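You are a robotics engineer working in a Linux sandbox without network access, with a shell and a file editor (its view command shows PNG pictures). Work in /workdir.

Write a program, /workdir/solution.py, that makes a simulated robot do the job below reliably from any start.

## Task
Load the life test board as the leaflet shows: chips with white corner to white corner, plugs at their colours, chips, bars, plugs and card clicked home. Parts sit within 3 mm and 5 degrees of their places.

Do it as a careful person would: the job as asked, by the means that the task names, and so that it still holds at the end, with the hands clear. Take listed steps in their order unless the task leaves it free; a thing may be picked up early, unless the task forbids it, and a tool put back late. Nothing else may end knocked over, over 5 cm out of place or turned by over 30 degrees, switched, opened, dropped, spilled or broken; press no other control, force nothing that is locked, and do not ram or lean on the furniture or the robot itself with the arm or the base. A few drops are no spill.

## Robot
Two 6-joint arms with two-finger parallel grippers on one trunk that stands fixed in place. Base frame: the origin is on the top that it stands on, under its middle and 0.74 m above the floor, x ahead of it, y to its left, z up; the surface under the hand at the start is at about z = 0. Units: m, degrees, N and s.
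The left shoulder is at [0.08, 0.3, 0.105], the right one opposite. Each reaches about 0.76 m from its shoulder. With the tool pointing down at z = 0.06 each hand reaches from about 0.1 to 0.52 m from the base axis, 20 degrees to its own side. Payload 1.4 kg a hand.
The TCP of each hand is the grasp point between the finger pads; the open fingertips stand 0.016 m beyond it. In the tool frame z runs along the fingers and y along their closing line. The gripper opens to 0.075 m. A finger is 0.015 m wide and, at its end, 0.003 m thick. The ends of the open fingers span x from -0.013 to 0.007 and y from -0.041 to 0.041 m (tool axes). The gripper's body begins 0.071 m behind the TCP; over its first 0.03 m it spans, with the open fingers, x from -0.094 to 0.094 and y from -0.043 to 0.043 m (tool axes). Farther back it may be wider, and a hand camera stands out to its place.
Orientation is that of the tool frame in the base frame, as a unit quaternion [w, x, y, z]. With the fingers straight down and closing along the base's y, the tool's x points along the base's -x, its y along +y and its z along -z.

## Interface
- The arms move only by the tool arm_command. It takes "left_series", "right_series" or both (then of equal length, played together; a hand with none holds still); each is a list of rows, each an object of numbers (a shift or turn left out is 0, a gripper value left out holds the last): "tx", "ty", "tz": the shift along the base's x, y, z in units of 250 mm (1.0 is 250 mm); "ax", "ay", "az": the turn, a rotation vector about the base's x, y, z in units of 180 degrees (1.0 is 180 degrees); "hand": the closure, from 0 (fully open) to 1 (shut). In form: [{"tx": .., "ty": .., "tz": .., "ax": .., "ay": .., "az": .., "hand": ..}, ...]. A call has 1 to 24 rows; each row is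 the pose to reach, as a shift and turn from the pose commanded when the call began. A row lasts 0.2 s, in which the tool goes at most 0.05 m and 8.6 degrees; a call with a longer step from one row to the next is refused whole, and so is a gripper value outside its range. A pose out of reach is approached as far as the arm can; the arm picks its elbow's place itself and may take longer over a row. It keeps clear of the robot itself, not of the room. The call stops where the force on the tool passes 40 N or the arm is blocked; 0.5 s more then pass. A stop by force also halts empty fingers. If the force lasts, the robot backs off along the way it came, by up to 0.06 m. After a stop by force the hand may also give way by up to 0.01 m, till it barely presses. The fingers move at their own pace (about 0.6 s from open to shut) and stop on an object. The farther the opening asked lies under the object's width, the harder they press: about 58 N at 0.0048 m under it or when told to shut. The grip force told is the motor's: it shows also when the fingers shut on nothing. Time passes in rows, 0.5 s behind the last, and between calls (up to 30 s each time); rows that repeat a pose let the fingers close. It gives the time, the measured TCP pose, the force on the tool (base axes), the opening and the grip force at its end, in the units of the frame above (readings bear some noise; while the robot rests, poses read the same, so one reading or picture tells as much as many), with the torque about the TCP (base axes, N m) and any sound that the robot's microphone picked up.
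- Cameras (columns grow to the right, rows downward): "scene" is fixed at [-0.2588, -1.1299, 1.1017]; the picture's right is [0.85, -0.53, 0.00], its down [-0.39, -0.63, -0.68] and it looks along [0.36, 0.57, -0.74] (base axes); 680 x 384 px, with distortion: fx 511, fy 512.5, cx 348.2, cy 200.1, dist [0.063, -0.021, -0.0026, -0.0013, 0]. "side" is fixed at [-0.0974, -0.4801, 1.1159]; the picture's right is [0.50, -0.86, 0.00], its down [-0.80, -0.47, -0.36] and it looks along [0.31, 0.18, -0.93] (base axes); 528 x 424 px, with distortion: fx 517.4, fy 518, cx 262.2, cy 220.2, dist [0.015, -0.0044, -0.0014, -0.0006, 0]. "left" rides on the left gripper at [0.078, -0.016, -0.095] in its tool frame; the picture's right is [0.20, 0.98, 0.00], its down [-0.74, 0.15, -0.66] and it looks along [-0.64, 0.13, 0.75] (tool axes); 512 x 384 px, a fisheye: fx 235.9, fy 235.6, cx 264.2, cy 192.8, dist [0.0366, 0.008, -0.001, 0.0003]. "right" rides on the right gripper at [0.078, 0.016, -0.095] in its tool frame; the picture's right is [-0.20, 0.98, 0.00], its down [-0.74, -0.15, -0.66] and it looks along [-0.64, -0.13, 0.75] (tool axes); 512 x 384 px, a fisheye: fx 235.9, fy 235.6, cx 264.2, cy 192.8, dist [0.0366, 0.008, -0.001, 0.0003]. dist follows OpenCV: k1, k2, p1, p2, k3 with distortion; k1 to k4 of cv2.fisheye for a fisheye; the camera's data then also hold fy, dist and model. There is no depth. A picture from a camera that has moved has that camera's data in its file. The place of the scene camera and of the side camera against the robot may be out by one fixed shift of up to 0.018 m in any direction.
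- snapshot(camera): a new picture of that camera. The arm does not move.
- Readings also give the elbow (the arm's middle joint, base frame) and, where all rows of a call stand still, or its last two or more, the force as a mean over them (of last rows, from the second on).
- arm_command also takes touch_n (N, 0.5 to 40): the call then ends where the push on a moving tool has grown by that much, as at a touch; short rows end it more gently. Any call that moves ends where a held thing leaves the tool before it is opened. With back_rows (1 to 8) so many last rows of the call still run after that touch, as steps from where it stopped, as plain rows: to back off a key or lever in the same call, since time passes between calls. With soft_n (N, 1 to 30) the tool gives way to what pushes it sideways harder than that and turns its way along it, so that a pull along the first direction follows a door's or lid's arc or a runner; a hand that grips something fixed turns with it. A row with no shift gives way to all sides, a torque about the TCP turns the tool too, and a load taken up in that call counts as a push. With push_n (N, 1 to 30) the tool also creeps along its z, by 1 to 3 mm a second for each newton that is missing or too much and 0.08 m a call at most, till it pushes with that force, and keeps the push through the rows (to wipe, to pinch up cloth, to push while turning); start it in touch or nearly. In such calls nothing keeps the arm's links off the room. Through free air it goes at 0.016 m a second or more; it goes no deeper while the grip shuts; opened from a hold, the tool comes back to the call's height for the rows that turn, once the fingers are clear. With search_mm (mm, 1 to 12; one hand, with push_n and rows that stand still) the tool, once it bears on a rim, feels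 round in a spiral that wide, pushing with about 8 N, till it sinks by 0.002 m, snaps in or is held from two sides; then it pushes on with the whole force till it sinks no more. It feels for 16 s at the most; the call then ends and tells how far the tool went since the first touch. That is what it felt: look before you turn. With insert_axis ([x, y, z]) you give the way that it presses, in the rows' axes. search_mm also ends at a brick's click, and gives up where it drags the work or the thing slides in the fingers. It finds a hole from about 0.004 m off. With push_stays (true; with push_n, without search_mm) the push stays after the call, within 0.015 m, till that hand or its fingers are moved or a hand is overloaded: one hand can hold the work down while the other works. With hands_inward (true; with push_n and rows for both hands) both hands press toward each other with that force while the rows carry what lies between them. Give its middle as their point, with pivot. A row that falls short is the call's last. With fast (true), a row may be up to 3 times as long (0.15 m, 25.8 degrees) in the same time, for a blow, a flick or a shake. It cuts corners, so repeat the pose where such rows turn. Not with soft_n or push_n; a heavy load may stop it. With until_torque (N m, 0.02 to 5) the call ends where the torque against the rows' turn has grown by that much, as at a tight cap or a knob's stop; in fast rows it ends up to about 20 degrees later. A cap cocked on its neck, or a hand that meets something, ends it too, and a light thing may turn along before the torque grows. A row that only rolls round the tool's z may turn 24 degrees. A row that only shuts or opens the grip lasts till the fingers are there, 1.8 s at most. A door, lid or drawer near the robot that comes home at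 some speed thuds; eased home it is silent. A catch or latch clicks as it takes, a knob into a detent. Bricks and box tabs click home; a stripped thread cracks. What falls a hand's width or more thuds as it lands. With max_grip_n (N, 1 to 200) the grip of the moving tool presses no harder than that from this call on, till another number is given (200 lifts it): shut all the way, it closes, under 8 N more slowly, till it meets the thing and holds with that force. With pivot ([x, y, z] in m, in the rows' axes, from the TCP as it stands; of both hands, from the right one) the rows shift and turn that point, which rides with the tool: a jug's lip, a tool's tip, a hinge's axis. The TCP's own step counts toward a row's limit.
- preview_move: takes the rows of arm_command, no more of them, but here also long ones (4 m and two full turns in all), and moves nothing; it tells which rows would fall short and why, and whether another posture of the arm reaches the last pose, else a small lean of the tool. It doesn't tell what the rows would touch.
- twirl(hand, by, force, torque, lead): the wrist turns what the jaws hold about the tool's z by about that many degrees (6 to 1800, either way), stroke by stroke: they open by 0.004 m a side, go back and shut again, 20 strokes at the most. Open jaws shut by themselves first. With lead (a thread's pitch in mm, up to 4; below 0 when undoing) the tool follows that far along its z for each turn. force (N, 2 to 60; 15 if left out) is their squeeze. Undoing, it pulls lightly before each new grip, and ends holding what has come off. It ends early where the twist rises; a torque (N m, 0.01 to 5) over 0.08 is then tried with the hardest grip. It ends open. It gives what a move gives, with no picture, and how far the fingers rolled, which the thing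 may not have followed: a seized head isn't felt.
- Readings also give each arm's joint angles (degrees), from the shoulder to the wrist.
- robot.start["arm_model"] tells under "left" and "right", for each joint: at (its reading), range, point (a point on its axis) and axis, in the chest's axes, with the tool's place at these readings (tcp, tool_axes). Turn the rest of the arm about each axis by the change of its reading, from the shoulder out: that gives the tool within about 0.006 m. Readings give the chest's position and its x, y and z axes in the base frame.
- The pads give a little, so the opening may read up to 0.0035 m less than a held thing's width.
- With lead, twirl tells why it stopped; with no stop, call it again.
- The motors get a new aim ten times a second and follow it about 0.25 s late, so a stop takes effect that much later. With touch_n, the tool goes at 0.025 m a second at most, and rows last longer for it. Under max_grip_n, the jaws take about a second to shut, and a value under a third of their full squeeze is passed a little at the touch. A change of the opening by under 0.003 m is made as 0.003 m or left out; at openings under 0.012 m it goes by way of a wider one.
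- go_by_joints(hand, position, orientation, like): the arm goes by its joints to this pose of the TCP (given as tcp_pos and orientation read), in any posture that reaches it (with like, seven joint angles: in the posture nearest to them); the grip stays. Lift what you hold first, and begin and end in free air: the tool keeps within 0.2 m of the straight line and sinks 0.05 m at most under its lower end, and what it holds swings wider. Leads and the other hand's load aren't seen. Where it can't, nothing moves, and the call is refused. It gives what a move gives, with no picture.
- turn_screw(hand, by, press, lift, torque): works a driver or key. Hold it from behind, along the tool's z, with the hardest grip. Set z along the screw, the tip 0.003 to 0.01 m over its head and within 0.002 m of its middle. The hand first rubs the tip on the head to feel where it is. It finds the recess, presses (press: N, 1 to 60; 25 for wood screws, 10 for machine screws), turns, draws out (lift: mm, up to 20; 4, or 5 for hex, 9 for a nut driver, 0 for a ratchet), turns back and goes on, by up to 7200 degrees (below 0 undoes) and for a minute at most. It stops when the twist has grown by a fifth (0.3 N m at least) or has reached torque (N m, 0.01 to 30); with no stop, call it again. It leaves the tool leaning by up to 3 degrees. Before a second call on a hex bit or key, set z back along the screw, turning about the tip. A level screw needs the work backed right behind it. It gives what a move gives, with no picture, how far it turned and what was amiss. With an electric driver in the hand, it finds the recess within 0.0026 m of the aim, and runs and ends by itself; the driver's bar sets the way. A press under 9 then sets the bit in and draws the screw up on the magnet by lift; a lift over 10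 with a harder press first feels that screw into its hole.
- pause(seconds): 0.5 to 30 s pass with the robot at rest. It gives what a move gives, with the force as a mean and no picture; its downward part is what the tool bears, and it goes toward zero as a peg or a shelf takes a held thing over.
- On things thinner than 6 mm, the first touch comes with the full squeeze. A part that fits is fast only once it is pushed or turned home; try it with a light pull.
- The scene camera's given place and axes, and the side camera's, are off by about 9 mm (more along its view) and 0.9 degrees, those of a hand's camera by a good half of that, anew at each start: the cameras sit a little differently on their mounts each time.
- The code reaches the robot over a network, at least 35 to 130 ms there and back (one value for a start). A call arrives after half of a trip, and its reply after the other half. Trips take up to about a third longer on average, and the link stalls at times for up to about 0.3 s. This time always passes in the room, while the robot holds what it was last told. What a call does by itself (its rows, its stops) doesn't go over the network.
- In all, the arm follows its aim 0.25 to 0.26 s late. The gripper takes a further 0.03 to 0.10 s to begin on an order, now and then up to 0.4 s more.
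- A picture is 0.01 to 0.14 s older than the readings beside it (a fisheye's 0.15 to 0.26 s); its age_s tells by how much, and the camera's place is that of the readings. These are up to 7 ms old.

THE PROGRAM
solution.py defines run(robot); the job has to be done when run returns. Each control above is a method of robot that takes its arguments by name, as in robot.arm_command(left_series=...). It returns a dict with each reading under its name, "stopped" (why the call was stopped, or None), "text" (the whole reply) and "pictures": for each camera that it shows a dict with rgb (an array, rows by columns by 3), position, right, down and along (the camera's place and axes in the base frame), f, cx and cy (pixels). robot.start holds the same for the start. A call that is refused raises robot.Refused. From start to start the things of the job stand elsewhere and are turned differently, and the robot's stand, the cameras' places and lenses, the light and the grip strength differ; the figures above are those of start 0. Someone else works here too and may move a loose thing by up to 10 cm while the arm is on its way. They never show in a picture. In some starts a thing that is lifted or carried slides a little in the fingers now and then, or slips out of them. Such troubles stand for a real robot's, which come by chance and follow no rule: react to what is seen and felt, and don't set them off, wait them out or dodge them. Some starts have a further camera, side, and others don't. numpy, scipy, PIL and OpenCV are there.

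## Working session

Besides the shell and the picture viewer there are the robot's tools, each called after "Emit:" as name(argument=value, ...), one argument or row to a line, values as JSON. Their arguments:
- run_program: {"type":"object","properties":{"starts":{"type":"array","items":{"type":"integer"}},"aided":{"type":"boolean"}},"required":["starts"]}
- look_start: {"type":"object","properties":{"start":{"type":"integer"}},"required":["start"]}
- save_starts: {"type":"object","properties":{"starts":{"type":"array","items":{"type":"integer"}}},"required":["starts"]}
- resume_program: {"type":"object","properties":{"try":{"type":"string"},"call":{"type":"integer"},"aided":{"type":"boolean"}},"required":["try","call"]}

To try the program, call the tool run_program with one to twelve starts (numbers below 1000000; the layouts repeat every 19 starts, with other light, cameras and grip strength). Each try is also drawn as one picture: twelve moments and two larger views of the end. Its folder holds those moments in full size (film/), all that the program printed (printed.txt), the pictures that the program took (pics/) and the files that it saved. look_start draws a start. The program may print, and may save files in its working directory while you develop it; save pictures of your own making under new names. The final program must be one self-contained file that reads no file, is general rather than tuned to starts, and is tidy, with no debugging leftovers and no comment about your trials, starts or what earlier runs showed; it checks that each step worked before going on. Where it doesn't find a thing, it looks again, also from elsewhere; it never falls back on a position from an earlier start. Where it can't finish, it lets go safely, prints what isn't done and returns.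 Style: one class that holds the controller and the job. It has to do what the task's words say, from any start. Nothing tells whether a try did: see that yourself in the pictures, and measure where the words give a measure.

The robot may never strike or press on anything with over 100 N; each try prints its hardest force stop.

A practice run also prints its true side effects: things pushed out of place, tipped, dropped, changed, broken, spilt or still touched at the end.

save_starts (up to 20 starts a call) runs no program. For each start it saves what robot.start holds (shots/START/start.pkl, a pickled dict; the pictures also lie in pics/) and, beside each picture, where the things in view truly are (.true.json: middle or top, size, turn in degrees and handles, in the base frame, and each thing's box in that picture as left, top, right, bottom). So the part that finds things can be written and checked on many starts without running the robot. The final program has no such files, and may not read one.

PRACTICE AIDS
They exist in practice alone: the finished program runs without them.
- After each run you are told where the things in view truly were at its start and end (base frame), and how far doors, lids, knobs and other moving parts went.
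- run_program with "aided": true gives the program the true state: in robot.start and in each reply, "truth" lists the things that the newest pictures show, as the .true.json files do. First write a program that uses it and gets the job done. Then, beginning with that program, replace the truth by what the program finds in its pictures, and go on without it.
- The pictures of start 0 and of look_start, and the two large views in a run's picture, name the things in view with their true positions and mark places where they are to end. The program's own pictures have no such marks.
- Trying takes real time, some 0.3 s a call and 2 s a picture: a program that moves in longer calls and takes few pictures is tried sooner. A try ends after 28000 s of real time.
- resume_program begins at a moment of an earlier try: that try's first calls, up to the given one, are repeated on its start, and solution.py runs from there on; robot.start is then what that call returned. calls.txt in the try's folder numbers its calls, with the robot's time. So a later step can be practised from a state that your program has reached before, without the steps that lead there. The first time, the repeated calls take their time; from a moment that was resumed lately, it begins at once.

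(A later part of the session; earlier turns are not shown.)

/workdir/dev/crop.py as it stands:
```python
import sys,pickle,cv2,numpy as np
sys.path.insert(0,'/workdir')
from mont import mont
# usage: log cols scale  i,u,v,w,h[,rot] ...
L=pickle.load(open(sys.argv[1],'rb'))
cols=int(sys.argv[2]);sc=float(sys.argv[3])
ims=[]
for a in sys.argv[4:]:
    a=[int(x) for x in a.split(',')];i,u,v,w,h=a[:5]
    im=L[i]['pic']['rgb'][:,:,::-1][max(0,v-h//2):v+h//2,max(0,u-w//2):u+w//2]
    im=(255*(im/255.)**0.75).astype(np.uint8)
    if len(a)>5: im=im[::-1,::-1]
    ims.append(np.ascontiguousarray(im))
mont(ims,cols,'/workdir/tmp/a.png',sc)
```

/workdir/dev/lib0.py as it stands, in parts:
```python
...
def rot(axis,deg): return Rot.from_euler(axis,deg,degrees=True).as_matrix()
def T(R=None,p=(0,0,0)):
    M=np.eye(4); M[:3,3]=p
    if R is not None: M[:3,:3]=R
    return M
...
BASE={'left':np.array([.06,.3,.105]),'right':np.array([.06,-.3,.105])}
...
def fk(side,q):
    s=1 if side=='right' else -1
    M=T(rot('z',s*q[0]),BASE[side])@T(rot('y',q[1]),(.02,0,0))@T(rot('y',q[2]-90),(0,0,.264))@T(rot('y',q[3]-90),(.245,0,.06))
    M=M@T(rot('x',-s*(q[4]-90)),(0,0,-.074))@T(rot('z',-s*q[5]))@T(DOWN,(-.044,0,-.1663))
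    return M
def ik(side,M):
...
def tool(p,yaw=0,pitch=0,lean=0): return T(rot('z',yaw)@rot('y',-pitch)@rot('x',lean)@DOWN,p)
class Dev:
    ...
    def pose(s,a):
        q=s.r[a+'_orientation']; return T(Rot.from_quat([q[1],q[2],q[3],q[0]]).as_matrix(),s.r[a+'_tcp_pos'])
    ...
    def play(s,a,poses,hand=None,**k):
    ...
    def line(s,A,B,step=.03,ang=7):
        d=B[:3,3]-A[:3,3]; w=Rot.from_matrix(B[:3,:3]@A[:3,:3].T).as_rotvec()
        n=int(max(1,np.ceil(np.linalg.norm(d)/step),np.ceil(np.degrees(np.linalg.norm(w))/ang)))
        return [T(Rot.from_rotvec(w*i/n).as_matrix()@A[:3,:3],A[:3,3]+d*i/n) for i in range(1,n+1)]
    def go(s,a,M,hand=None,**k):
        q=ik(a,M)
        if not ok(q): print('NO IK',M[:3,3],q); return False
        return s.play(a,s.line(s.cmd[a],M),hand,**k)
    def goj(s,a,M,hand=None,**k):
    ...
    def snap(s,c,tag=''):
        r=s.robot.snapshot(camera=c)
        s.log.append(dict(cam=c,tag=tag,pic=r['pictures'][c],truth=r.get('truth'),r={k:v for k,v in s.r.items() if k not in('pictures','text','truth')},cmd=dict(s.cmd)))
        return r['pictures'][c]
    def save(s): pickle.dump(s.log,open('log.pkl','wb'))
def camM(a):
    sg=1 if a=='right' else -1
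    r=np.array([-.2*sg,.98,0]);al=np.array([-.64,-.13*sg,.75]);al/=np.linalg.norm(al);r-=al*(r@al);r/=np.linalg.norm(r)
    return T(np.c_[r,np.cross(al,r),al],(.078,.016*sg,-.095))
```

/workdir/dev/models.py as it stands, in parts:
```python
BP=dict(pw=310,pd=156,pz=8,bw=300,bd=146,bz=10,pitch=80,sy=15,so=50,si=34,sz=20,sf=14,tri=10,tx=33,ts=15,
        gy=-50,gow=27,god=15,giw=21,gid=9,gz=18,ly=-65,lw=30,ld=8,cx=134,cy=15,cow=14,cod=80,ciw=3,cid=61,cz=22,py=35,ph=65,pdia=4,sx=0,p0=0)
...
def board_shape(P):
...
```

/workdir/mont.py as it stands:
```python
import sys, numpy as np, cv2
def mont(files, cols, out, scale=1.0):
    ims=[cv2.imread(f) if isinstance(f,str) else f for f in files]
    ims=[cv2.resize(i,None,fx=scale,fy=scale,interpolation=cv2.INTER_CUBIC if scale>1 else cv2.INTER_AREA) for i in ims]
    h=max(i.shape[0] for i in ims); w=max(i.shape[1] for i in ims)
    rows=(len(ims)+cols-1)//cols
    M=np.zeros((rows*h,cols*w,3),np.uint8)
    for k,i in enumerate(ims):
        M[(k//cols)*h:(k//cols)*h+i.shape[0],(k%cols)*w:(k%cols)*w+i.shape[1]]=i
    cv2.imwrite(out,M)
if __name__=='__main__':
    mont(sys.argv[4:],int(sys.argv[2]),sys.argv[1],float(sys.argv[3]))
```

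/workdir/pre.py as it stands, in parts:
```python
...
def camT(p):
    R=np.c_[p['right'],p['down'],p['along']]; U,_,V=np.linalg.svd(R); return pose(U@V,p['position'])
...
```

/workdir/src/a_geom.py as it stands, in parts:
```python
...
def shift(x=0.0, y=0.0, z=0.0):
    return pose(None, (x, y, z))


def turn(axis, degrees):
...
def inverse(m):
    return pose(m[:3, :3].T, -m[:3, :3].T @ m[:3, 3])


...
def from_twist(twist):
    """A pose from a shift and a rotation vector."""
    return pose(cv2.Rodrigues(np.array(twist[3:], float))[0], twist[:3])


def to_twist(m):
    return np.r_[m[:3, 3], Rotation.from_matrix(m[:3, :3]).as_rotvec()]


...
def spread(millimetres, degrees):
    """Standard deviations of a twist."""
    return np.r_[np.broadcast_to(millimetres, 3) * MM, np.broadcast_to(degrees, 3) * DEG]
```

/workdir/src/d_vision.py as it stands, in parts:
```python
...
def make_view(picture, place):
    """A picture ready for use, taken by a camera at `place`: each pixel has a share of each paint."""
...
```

```bash
cd /workdir; ls -l --time-style=full-iso runs/005*/{solution.py,log.pkl} | cut -c40-; cat > tmp/t.py <<'E'
exec(open("pre.py").read());exec(open('dev/models.py').read())
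b=board_shape(BP);B=shift(.237,-.043,0.005)@turn('z',-89)
for s in (12,31,50):
    L=pickle.load(open(f'runs/005_start{s}/log.pkl','rb'));out=[];corr=np.eye(4)
    for i,l in enumerate(L):
        if l['tag']=='f': continue
        v=make_view(l['pic'],camT(l['pic']))
        r=fit(v,b,corr@inverse(v.place)@B,spread(15,5),reaches=(20,15,10,8,6,4,3,2,2,1.5))
        if r.matched<.6: r=fit(v,b,r.place,spread(15,5),reaches=(30,25,20,15,10,8,6,4,3,2,2,1.5))
        out.append(dict(i=i,tag=l['tag'],r=l['r'],cmd=l['cmd']['right'],place=r.place,matched=r.matched,info=r.information,nom=v.place))
    print(s,np.round([o['matched'] for o in out],1).tolist())
    pickle.dump(out,open(f'tmp/arm{s}.pkl','wb'))
E
python3 tmp/t.py
cat > tmp/t2.py <<'E'
exec(open("pre.py").read());exec(open('dev/lib0.py').read())
np.set_printoptions(precision=2,suppress=True,linewidth=170)
def qs(o): return np.delete(o['r']['right_joint angles'],2)
def frames(side,q):
    s=1 if side=='right' else -1
    F=[T(rot('z',s*q[0]),BASE[side])];F.append(F[-1]@T(rot('y',q[1]),(.02,0,0)));F.append(F[-1]@T(rot('y',q[2]-90),(0,0,.264)));F.append(F[-1]@T(rot('y',q[3]-90),(.245,0,.06)))
    F.append(F[-1]@T(rot('x',-s*(q[4]-90)),(0,0,-.074)));F.append(F[-1]@T(rot('z',-s*q[5])));return F
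def grav(q):
    def U(q):
        F=frames('right',q);return 9.81*(1.2*(F[1]@[0,0,.132,1])[2]+.9*(F[2]@[.12,0,.055,1])[2]+.45*(F[3]@[.02,0,-.05,1])[2]+.35*F[4][2,3]+.7*(F[5]@[-.01,0,-.07,1])[2])
    return np.array([-(U(q+e*.01)-U(q))/np.radians(.01) for e in np.eye(6)])
for s in (12,31,50):
    O=pickle.load(open(f'tmp/arm{s}.pkl','rb'));Ob=[o for o in O if o['matched']>.6 and o['tag']=='b']
    for o in O: o['g']=grav(qs(o)); o['e']=ik('right',o['cmd'])-qs(o)
    for mode in (0,1,2):
        def model(x,o):
            q=qs(o)+x[:6]+(mode>0)*x[18:24]*o['g']+(mode>1)*x[24:30]*np.tanh(o['e']/.2)
            return fk('right',q)@camM('right')@from_twist(x[6:12]*spread(1,1))
        def res(x,OO=Ob,pr=True):
            B=shift(.237,-.043,0.005)@turn('z',-89)@from_twist(x[12:18]*spread(1,1))
            r=np.array([to_twist(inverse(model(x,o)@shift(0,0,.12))@B@inverse(o['place'])@shift(0,0,.12))/spread(1,1) for o in OO])
            return np.r_[(r*[1,1,1,5,5,5]).ravel(),x[:6]/3,x[6:12]/[5,5,5,.6,.6,.6],x[12:18]/[30,30,5,.01,.01,10],x[18:]/2] if pr else r
        x=least_squares(res,np.zeros(30)).x
        print(s,mode,'rms',res(x,pr=False).std(0),'off',x[:6],'cam',x[6:12],'B',x[12:18]);
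        if mode: print('     sag',x[18:24],'lash',x[24:])
    if s==12:
        r=res(x,O,False)
        for o,rr in list(zip(O,r))[8:17]: print(o['tag'],rr,o['e'])
    print('cmd-read sd',np.std([o['e'] for o in Ob],0),'mean',np.mean([o['e'] for o in Ob],0))
E
python3 tmp/t2.py
```

```text
01-03 10:21:31.831386231 +0000 runs/005_start12/log.pkl
01-03 10:18:34.882870694 +0000 runs/005_start12/solution.py
01-03 10:21:28.427386088 +0000 runs/005_start31/log.pkl
01-03 10:18:34.915264717 +0000 runs/005_start31/solution.py
01-03 10:21:24.191385909 +0000 runs/005_start50/log.pkl
01-03 10:18:35.098543248 +0000 runs/005_start50/solution.py
12 [0.9, 0.9, 0.9, 0.9, 0.9, 0.8, 0.9, 0.9, 0.9, 0.9, 0.9, 0.9, 0.9, 0.9, 0.9, 0.9, 0.9, 0.9, 0.8, 0.9, 0.9, 0.8, 0.9, 0.8, 0.6, 0.9, 0.9, 0.9, 0.9, 0.9, 0.9, 0.9, 0.9, 0.9, 0.9, 0.9, 1.0, 0.8, 0.9, 0.8, 0.9, 0.8, 0.9, 0.9, 0.9, 0.9, 0.9, 0.9, 0.9, 0.9, 0.9, 0.9, 0.5, 0.9, 0.8, 0.9, 0.9, 0.9, 0.9, 0.9, 0.9, 0.9, 0.9, 0.9, 0.9, 0.9, 0.9, 0.9, 0.9, 0.9, 0.9, 0.8, 0.7, 0.9, 0.9, 0.9, 0.9, 0.9, 0.9, 0.9, 0.9, 0.9, 0.9, 0.9, 0.9]
31 [0.9, 0.9, 0.9, 0.9, 0.9, 0.8, 0.9, 0.9, 0.8, 0.9, 0.9, 0.9, 0.9, 0.9, 0.8, 0.9, 0.9, 0.9, 0.8, 0.9, 0.9, 0.7, 0.9, 0.8, 0.6, 0.8, 0.9, 0.8, 0.8, 0.8, 0.8, 0.8, 0.9, 0.8, 0.9, 0.9, 0.9, 0.8, 0.9, 0.8, 0.9, 0.8, 0.9, 0.9, 0.9, 0.9, 0.9, 0.9, 0.9, 0.9, 0.9, 0.9, 0.6, 0.8, 0.8, 0.8, 0.9, 0.9, 0.9, 0.9, 0.9, 0.9, 0.9, 0.9, 0.9, 0.9, 0.9, 0.8, 0.9, 0.8, 0.9, 0.8, 0.7, 0.9, 0.9, 0.9, 0.9, 0.9, 0.9, 0.9, 0.9, 0.9, 0.9, 0.9, 0.9]
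50 [0.9, 0.9, 0.9, 0.9, 0.9, 0.8, 0.9, 0.9, 0.9, 0.9, 0.9, 0.9, 0.9, 0.9, 0.9, 0.9, 0.9, 0.9, 0.9, 0.9, 0.9, 0.7, 0.9, 0.8, 0.7, 0.9, 0.9, 0.8, 0.8, 0.9, 0.9, 0.9, 0.9, 0.9, 0.8, 0.9, 0.9, 0.8, 0.9, 0.8, 0.9, 0.8, 0.9, 0.9, 0.9, 0.9, 0.9, 0.9, 0.9, 0.9, 0.9, 0.9, 0.6, 0.8, 0.9, 0.9, 0.9, 0.9, 0.9, 0.9, 0.9, 0.9, 0.9, 0.9, 0.9, 0.9, 0.9, 0.9, 0.9, 0.9, 0.9, 0.8, 0.7, 0.9, 0.9, 0.9, 0.9, 0.9, 0.9, 0.9, 0.9, 0.9, 0.9, 0.9, 0.9]
12 0 rms [0.77 0.79 0.95 0.22 0.22 0.24] off [ 0.18  0.32 -0.32  0.95  0.09  4.76] cam [-1.26  4.65 -5.16  0.24 -0.44 -0.08] B [ 2.94  0.3   7.2  -0.01  0.   -0.78]
12 1 rms [0.73 0.79 0.76 0.19 0.19 0.21] off [ 0.17 -0.37  0.26  0.75  0.06  4.77] cam [-1.18  3.29 -3.58  0.26 -0.49 -0.12] B [ 3.81 -0.41  5.09 -0.01  0.   -0.8 ]
     sag [ 0.    0.06 -0.05  0.81  1.03  2.22] lash [0. 0. 0. 0. 0. 0.]
12 2 rms [0.58 0.67 0.61 0.15 0.12 0.13] off [ 0.17 -0.12 -0.42  0.79  0.05  4.8 ] cam [-1.02  3.37 -3.36  0.2  -0.46 -0.1 ] B [ 2.98  0.13  4.71 -0.01  0.   -0.79]
     sag [-0.    0.05  0.04  0.65  0.3   1.31] lash [-0.2  -0.01 -0.09 -0.08 -0.14 -0.13]
b [ 0.75 -0.69  1.15  0.12 -0.14  0.14] [ 0.62 -0.46 -0.13  1.07  0.46  0.91]
r [ 0.32  0.04  0.82 -0.05 -0.29  0.07] [ 0.82 -0.36 -0.43  1.07  0.36  0.91]
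r [ 0.16 -0.66  1.02  0.11 -0.29  0.03] [-0.28  0.24 -1.03  1.07  0.36 -0.09]
r [ 0.04 -0.82  0.82  0.15 -0.27  0.02] [-0.28 -0.86  0.07  0.87  0.36 -0.09]
r [ 0.41 -0.74  0.82  0.11 -0.34  0.08] [ 0.12  0.54 -1.23  0.87  0.36  0.31]
r [ 0.36 -0.67  0.44  0.1  -0.38  0.11] [ 0.12  0.54 -0.23  0.17  0.36  0.31]
r [ 0.37 -0.33  0.83 -0.01 -0.36  0.13] [ 0.12  0.54 -0.23  0.07  0.36  0.31]
r [ 0.13 -0.47  0.52  0.12 -0.26  0.14] [ 0.12 -0.16 -0.33  0.17  0.26 -0.39]
r [ 1.11 -0.44  0.66  0.04 -0.06  0.03] [-0.28  0.04 -1.03  0.57 -0.14  0.31]
cmd-read sd [0.31 0.63 0.57 0.56 0.54 0.44] mean [-0.06  0.03 -0.78  0.55 -0.09  0.  ]
31 0 rms [0.81 0.72 0.96 0.2  0.22 0.21] off [ 0.17  0.29 -0.09  0.74  0.06  5.42] cam [-4.94 -1.29 -0.79  0.4  -0.1   0.4 ] B [ 2.89  0.2   6.33 -0.01  0.   -0.8 ]
31 1 rms [0.79 0.68 0.75 0.18 0.19 0.19] off [ 0.17 -0.49  0.73  0.55  0.03  5.44] cam [-4.85 -2.6   0.76  0.42 -0.14  0.36] B [ 3.94 -0.65  4.3  -0.01  0.   -0.82]
     sag [ 0.    0.07 -0.09  0.76  1.13  1.94] lash [0. 0. 0. 0. 0. 0.]
31 2 rms [0.59 0.5  0.62 0.14 0.13 0.12] off [ 0.17 -0.09  0.12  0.96  0.03  5.47] cam [-4.66 -2.21  0.77  0.38 -0.11  0.38] B [ 3.02  0.04  5.62 -0.01  0.   -0.82]
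     sag [ 0.    0.04 -0.06  0.6   0.56  0.41] lash [-0.21  0.04  0.02 -0.13 -0.11 -0.08]
cmd-read sd [0.3  0.71 0.68 0.55 0.54 0.41] mean [-0.03  0.07 -0.89  0.69 -0.11  0.01]
50 0 rms [0.93 0.75 1.09 0.24 0.27 0.29] off [ 0.18  0.38 -0.15  0.73  0.11  5.6 ] cam [ 2.82  1.26 -8.   -0.05  0.16  0.31] B [ 2.76  0.54  6.57 -0.01  0.   -0.75]
50 1 rms [0.89 0.7  0.89 0.2  0.24 0.26] off [ 0.18 -0.37  0.49  0.5   0.07  5.61] cam [ 2.91 -0.41 -6.11 -0.03  0.1   0.26] B [ 3.69 -0.23  4.   -0.01  0.   -0.77]
     sag [-0.    0.07 -0.06  0.89  1.38  3.  ] lash [0. 0. 0. 0. 0. 0.]
50 2 rms [0.76 0.58 0.84 0.15 0.18 0.16] off [ 0.17 -0.21 -0.11  0.67  0.05  5.6 ] cam [ 3.08 -0.23 -6.04 -0.09  0.13  0.27] B [ 3.14  0.08  4.54 -0.01  0.   -0.74]
     sag [0.   0.06 0.02 0.78 0.52 1.9 ] lash [-0.18 -0.01 -0.01 -0.03 -0.17 -0.2 ]
cmd-read sd [0.31 0.69 0.69 0.54 0.54 0.41] mean [-0.08  0.08 -0.83  0.56 -0.06 -0.04]
```

```bash
cd /workdir; cat > dev/e4.py <<'E'
def run(robot):
    d=Dev(robot)
    R='right';L='left'
    q=lambda a: ik(a,d.pose(a))
    d.go(R,tool((.32,-.29,.14)));d.go(L,tool((.32,.29,.14)))
    d.goj(R,tool((.27,-.06,.14),0,0))
    d.goj(L,tool((.25,.14,.17),-90,35));d.snap(L,'g')
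    d.goj(L,tool((.25,.10,.20),-90,50));d.snap(L,'g')
    d.goj(R,tool((.27,-.06,.16),0,0),hand=1);d.snap(L,'g')
    d.goj(R,tool((.27,-.06,.16),90,0),hand=0);d.snap(L,'g')
    d.goj(R,tool((.27,-.08,.16),45,0),hand=0.5);d.snap(L,'g')
    d.goj(L,tool((.3,.29,.14),0,0))
    d.goj(R,tool((.3,-.3,.12),0,0),hand=1)
    M=tool((.30,-.55,.03),-20,0)
    d.goj(R,tool((.30,-.55,.10),-20,0));d.go(R,M)
    q0=ik(R,M);up=M.copy();up[2,3]+=.01;dq=ik(R,up)-q0
    back=np.where(np.abs(dq)>.05,np.sign(dq),1)*np.array([1.2,2,2,1.8,1.6,1.5])
    print('dq up',dq)
    rng=np.random.default_rng(0)
    for name,prof in(('A',[1,1,.5,.2,0]),('B',[1,0]),('dither',[.7,-.6,.5,-.4,.3,-.2,.1,0])):
        E=[]
        for k in range(8):
            M2=M.copy();M2[:3,3]+=rng.uniform(-.001,.001,3);q2=ik(R,M2)
            d.play(R,[fk(R,q2+back*a) for a in prof]);E.append(np.r_[(d.pose(R)[:3,3]-M2[:3,3])*1000,q(R)-q2])
        print(name,np.mean(E,0).round(2),np.std(E,0).round(2))
    d.play(R,[fk(R,q0+back*a) for a in [1,1,.5,.2,0]])
    def rep(t): print(t,'cmd',(d.cmd[R][:3,3]*1000).round(1),'pos',(d.pose(R)[:3,3]*1000).round(1),'e',(ik(R,d.cmd[R])-q(R)).round(2),'F',d.r['right_wrist_force'],d.r['right_ft_torque'],d.r['t'])
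    rep('hover')
    for k in range(10):
        d.play(R,[T(None,(0,0,-.003))@d.cmd[R]]);rep('down')
    d.go(R,M);rep('up')
    d.play(R,d.line(M,T(None,(0,0,-.03))@M,.004),touch_n=3);rep('touch')
    d.play(R,[d.cmd[R]]*2);rep('still')
    for f in(5,15,25):
        d.play(R,[d.cmd[R]]*10,push_n=f);rep('push%d'%f)
    print([k for k in d.r],d.r['text'][:200])
    d.go(R,M);rep('up')
    d.play(R,[d.cmd[R]]*2,push_n=12,search_mm=3);rep('search');print(d.r['text'][:300],d.r['text'][-400:])
    d.go(R,M);rep('up')
    d.save()
E
cat dev/lib0.py dev/e4.py > solution.py
```

```text
(no output)
```

Emit:
run_program(
  starts=[12],
)

```text
start 12: the program ran to its end; ended at 103 s after 61 calls; force stops 0; side effects: none; picture: runs/006_start12/film.png
truly, at the start (base frame, m): heat sink middle [0.389, 0.351, 0.013], turned -115.0 degrees; heat sink middle [0.331, 0.156, 0.013], turned 128.0 degrees; heat sink middle [0.367, 0.014, 0.013], turned -8.0 degrees; ceramic chip middle [0.217, 0.297, 0.017], turned -94.0 degrees; clamp bar middle [0.264, -0.304, 0.006], turned -73.0 degrees; red load plug middle [0.373, -0.398, 0.007], turned -171.0 degrees; ceramic chip middle [0.212, 0.222, 0.017], turned -94.0 degrees; clamp bar middle [0.431, -0.294, 0.006], turned -176.0 degrees; yellow load plug middle [0.002, -0.191, 0.007], turned -109.0 degrees; ceramic chip middle [0.208, 0.148, 0.017], turned -94.0 degrees; clamp bar middle [0.231, -0.474, 0.006], turned 164.0 degrees; white load plug middle [0.137, -0.232, 0.007], turned 147.0 degrees; pattern card middle [0.357, -0.227, 0.032], turned -102.0 degrees; card block middle [0.358, -0.226, 0.007], turned -102.0 degrees; chip stand middle [0.212, 0.222, 0.006], turned -94.0 degrees; plug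 carrier middle [0.18, -0.335, 0.005], turned -90.0 degrees
truly, at the end (base frame, m): heat sink middle [0.389, 0.351, 0.013], turned -115.0 degrees; heat sink middle [0.331, 0.156, 0.013], turned 128.0 degrees; heat sink middle [0.367, 0.014, 0.013], turned -8.0 degrees; ceramic chip middle [0.217, 0.297, 0.017], turned -94.0 degrees; clamp bar middle [0.264, -0.304, 0.006], turned -73.0 degrees; red load plug middle [0.373, -0.398, 0.007], turned -171.0 degrees; ceramic chip middle [0.212, 0.222, 0.017], turned -94.0 degrees; clamp bar middle [0.431, -0.294, 0.006], turned -176.0 degrees; yellow load plug middle [0.002, -0.191, 0.007], turned -109.0 degrees; ceramic chip middle [0.208, 0.148, 0.017], turned -94.0 degrees; clamp bar middle [0.231, -0.474, 0.006], turned 164.0 degrees; white load plug middle [0.137, -0.232, 0.007], turned 147.0 degrees; pattern card middle [0.357, -0.227, 0.032], turned -102.0 degrees; chip stand middle [0.212, 0.222, 0.006], turned -94.0 degrees; plug carrier middle [0.18, -0.335, 0.005], turned -90.0 degrees; card block middle [0.358, -0.226, 0.007], turned -102.0 degrees
r along as the tool got
touch cmd [ 300.  -550.9   16.4] pos [ 300.  -550.9   16.4] e [0. 0. 0. 0. 0. 0.] F [0.8, -0.2, 1.8] [0.01, 0.05, 0.0] 75.4
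still cmd [ 300.  -550.9   16.4] pos [ 299.9 -550.6   16.7] e [-0.01 -0.07  0.15 -0.24  0.03 -0.01] F [2.2, -1.2, 0.3] [-0.03, 0.05, -0.05] 76.4
push5 cmd [ 300.  -550.9   16.4] pos [ 301.1 -552.    15.7] e [-0.01 -0.23  0.2   0.18 -0.03 -0.01] F [1.3, -1.3, 7.8] [0.04, 0.02, 0.0] 79.0
push15 cmd [ 300.  -550.9   16.4] pos [ 301.  -551.9   14.8] e [-0.02 -0.12 -0.16  0.59 -0.07 -0.02] F [2.7, -0.9, 14.4] [0.06, 0.08, 0.02] 81.5
push25 cmd [ 300.  -550.9   16.4] pos [ 300.7 -551.7   13.7] e [-0.    0.49 -1.25  1.74 -0.04  0.  ] F [1.1, -0.3, 22.5] [0.12, 0.15, 0.02] 84.2
['stopped', 'text', 't', 'left_tcp_pos', 'left_orientation', 'left_wrist_force', 'left_mean force', 'left_ft_torque', 'left_width', 'left_finger_force', 'left_joint angles', 'left_elbow', 'right_tcp_pos', 'right_orientation', 'right_wrist_force', 'right_mean force', 'right_ft_torque', 'right_width', 'right_finger_force', 'right_joint angles', 'right_elbow', "right joints allow a turn about the tool's z of", 'chest position', 'chest axes', 'pictures'] t: 84.2
left_tcp_pos: [0.3003, 0.2873, 0.1361]
left_orientation: [0.007, 0.008, 1.0, -0.008]
left_wrist_force: [1.0, 0.0, -0.5]
left_mean force: [0.01, -0.02, -0.14]
left_ft_torque: [-0.01, -0.02, 0.0
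up cmd [ 300. -550.   30.] pos [ 300.9 -551.5   14.8] e [-0.12 -0.21 -3.14  4.58 -0.42 -0.04] F [1.9, -0.6, 16.3] [0.05, 0.12, 0.0] 85.0
search cmd [ 300. -550.   30.] pos [ 302.2 -549.7   15.2] e [-0.51  0.13 -3.53  4.97 -0.77 -1.25] F [-1.6, 0.8, 7.1] [0.04, 0.0, 0.04] 101.8
t: 101.8
left_tcp_pos: [0.3003, 0.2873, 0.1361]
left_orientation: [0.007, 0.008, 1.0, -0.008]
left_wrist_force: [0.1, 0.2, 0.0]
left_mean force: [0.0, -0.07, 0.0]
left_ft_torque: [0.04, -0.03, 0.03]
left_width: 0.0749
left_finger_force: 0.0
left_joint angles: [2.2, 2.0, 0.0, 100.0, 77.3, 89.1, 1.3]
 04, 0.0, 0.04]
right_width: 0.0
right_finger_force: 38.5
right_joint angles: [-42.8, 27.8, 0.0, 95.0, 55.6, 90.7, -22.0]
right_elbow: [0.165, -0.397, 0.3391]
right joints allow a turn about the tool's z of: [150.0, -90.0]
the right tool went since the first touch: [-0.0001, 0.0, 0.0]
chest position: [-0.0001, 0.0, 0.105]
chest axes: [[1.0, 0.0, 0.0001], [0.0, 1.0, -0.0001], [-0.0001, 0.0001, 1.0]]
up cmd [ 300. -550.   30.] pos [ 302.2 -549.7   15.2] e [-0.45  0.07 -3.44  4.88 -0.67 -1.31] F [-1.8, 0.4, 6.6] [0.04, -0.01, 0.01] 102.6
```

```bash
cd /workdir; cat runs/006_start12/printed.txt | cut -c1-700; python3 dev/crop.py runs/006_start12/log.pkl 3 2 {0,1,2,3,4},256,150,340,300,1
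```

```text
dq up [ 0.     -0.5615 -1.5041  2.0656  0.      0.    ]
A [ 1.02 -0.07  2.6   0.32 -0.5   0.08 -0.15  0.56  0.45] [0.47 0.48 0.91 0.09 0.15 0.25 0.22 0.11 0.14]
B [ 1.37 -1.09  2.56  0.18 -0.47  0.02 -0.31  0.41  0.35] [0.96 0.68 1.02 0.06 0.11 0.25 0.21 0.1  0.12]
dither [-0.86  0.36 -3.14  0.    0.1   0.62 -0.62  0.11 -0.02] [0.34 0.51 0.58 0.06 0.11 0.2  0.19 0.05 0.07]
hover cmd [ 300. -550.   30.] pos [ 300.3 -550.4   32.2] e [-0.31  0.48 -0.18  0.2  -0.77 -0.35] F [-0.3, -0.4, 0.4] [0.01, 0.03, -0.04] 64.5
down cmd [ 300. -550.   27.] pos [ 300.5 -550.7   30.2] e [-0.32  0.37  0.2  -0.17 -0.83 -0.46] F [0.1, -0.2, 0.7] [0.01, 0.02, -0.02] 65.2
down cmd [ 300. -550.   24.] pos [ 301.  -551.    27.5] e [-0.32  0.37  0.29 -0.16 -0.77 -0.35] F [-1.0, 0.6, 0.7] [0.03, 0.05, -0.05] 66.0
down cmd [ 300. -550.   21.] pos [ 300.3 -550.3   23.7] e [-0.31  0.39  0.05 -0.1  -0.74 -0.34] F [-0.2, 0.4, 0.9] [-0.01, 0.01, -0.03] 66.8
down cmd [ 300. -550.   18.] pos [ 300.4 -550.3   21.2] e [-0.36  0.47  0.06 -0.12 -0.83 -0.39] F [-0.9, -0.1, 0.8] [0.0, 0.05, -0.06] 67.6
down cmd [ 300. -550.   15.] pos [ 300.8 -550.9   18.6] e [-0.31  0.44  0.21 -0.15 -0.77 -0.34] F [0.3, -0.4, 0.4] [-0.01, 0.03, 0.0] 68.4
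down cmd [ 300. -550.   12.] pos [ 300.8 -550.9   16. ] e [-0.31  0.48  0.25 -0.23 -0.77 -0.34] F [-0.1, 2.6, 2.7] [-0.08, -0.02, 0.0] 69.2
down cmd [ 300. -550.    9.] pos [ 300.9 -551.    16.1] e [-0.31  0.68  0.69 -0.87 -0.77 -0.34] F [0.2, -1.8, 4.4] [0.01, -0.04, 0.01] 70.0
down cmd [ 300. -550.    6.] pos [ 300.7 -551.2   15.6] e [-0.27  0.87  0.99 -1.37 -0.77 -0.3 ] F [0.3, 0.3, 4.7] [-0.03, -0.03, 0.0] 70.8
down cmd [ 300. -550.    3.] pos [ 301.1 -550.9   15.5] e [-0.34  1.08  1.38 -1.96 -0.77 -0.37] F [-0.3, -0.8, 7.3] [0.01, -0.06, 0.0] 71.6
down cmd [ 300. -550.   -0.] pos [ 300.8 -551.1   15.5] e [-0.29  1.34  1.71 -2.54 -0.77 -0.32] F [0.7, 0.0, 10.0] [-0.04, -0.04, 0.02] 72.4
up cmd [ 300. -550.   30.] pos [ 298.3 -548.9   22.7] e [-0.23 -0.66 -0.89  0.91 -0.69 -0.38] F [-0.4, 0.3, -1.3] [0.0, 0.01, -0.03] 73.5
STOP stopped in row 7 (right hand): the force on the tool changed by as much as was asked; the commanded pose now lies on the row's line, as far along as the tool got
touch cmd [ 300.  -550.9   16.4] pos [ 300.  -550.9   16.4] e [0. 0. 0. 0. 0. 0.] F [0.8, -0.2, 1.8] [0.01, 0.05, 0.0] 75.4
still cmd [ 300.  -550.9   16.4] pos [ 299.9 -550.6   16.7] e [-0.01 -0.07  0.15 -0.24  0.03 -0.01] F [2.2, -1.2, 0.3] [-0.03, 0.05, -0.05] 76.4
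push5 cmd [ 300.  -550.9   16.4] pos [ 301.1 -552.    15.7] e [-0.01 -0.23  0.2   0.18 -0.03 -0.01] F [1.3, -1.3, 7.8] [0.04, 0.02, 0.0] 79.0
push15 cmd [ 300.  -550.9   16.4] pos [ 301.  -551.9   14.8] e [-0.02 -0.12 -0.16  0.59 -0.07 -0.02] F [2.7, -0.9, 14.4] [0.06, 0.08, 0.02] 81.5
push25 cmd [ 300.  -550.9   16.4] pos [ 300.7 -551.7   13.7] e [-0.    0.49 -1.25  1.74 -0.04  0.  ] F [1.1, -0.3, 22.5] [0.12, 0.15, 0.02] 84.2
['stopped', 'text', 't', 'left_tcp_pos', 'left_orientation', 'left_wrist_force', 'left_mean force', 'left_ft_torque', 'left_width', 'left_finger_force', 'left_joint angles', 'left_elbow', 'right_tcp_pos', 'right_orientation', 'right_wrist_force', 'right_mean force', 'right_ft_torque', 'right_width', 'right_finger_force', 'right_joint angles', 'right_elbow', "right joints allow a turn about the tool's z of", 'chest position', 'chest axes', 'pictures'] t: 84.2
left_tcp_pos: [0.3003, 0.2873, 0.1361]
left_orientation: [0.007, 0.008, 1.0, -0.008]
left_wrist_force: [1.0, 0.0, -0.5]
left_mean force: [0.01, -0.02, -0.14]
left_ft_torque: [-0.01, -0.02, 0.0
up cmd [ 300. -550.   30.] pos [ 300.9 -551.5   14.8] e [-0.12 -0.21 -3.14  4.58 -0.42 -0.04] F [1.9, -0.6, 16.3] [0.05, 0.12, 0.0] 85.0
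search cmd [ 300. -550.   30.] pos [ 302.2 -549.7   15.2] e [-0.51  0.13 -3.53  4.97 -0.77 -1.25] F [-1.6, 0.8, 7.1] [0.04, 0.0, 0.04] 101.8
t: 101.8
left_tcp_pos: [0.3003, 0.2873, 0.1361]
left_orientation: [0.007, 0.008, 1.0, -0.008]
left_wrist_force: [0.1, 0.2, 0.0]
left_mean force: [0.0, -0.07, 0.0]
left_ft_torque: [0.04, -0.03, 0.03]
left_width: 0.0749
left_finger_force: 0.0
left_joint angles: [2.2, 2.0, 0.0, 100.0, 77.3, 89.1, 1.3]
 04, 0.0, 0.04]
right_width: 0.0
right_finger_force: 38.5
right_joint angles: [-42.8, 27.8, 0.0, 95.0, 55.6, 90.7, -22.0]
right_elbow: [0.165, -0.397, 0.3391]
right joints allow a turn about the tool's z of: [150.0, -90.0]
the right tool went since the first touch: [-0.0001, 0.0, 0.0]
chest position: [-0.0001, 0.0, 0.105]
chest axes: [[1.0, 0.0, 0.0001], [0.0, 1.0, -0.0001], [-0.0001, 0.0001, 1.0]]
up cmd [ 300. -550.   30.] pos [ 302.2 -549.7   15.2] e [-0.45  0.07 -3.44  4.88 -0.67 -1.31] F [-1.8, 0.4, 6.6] [0.04, -0.01, 0.01] 102.6
```

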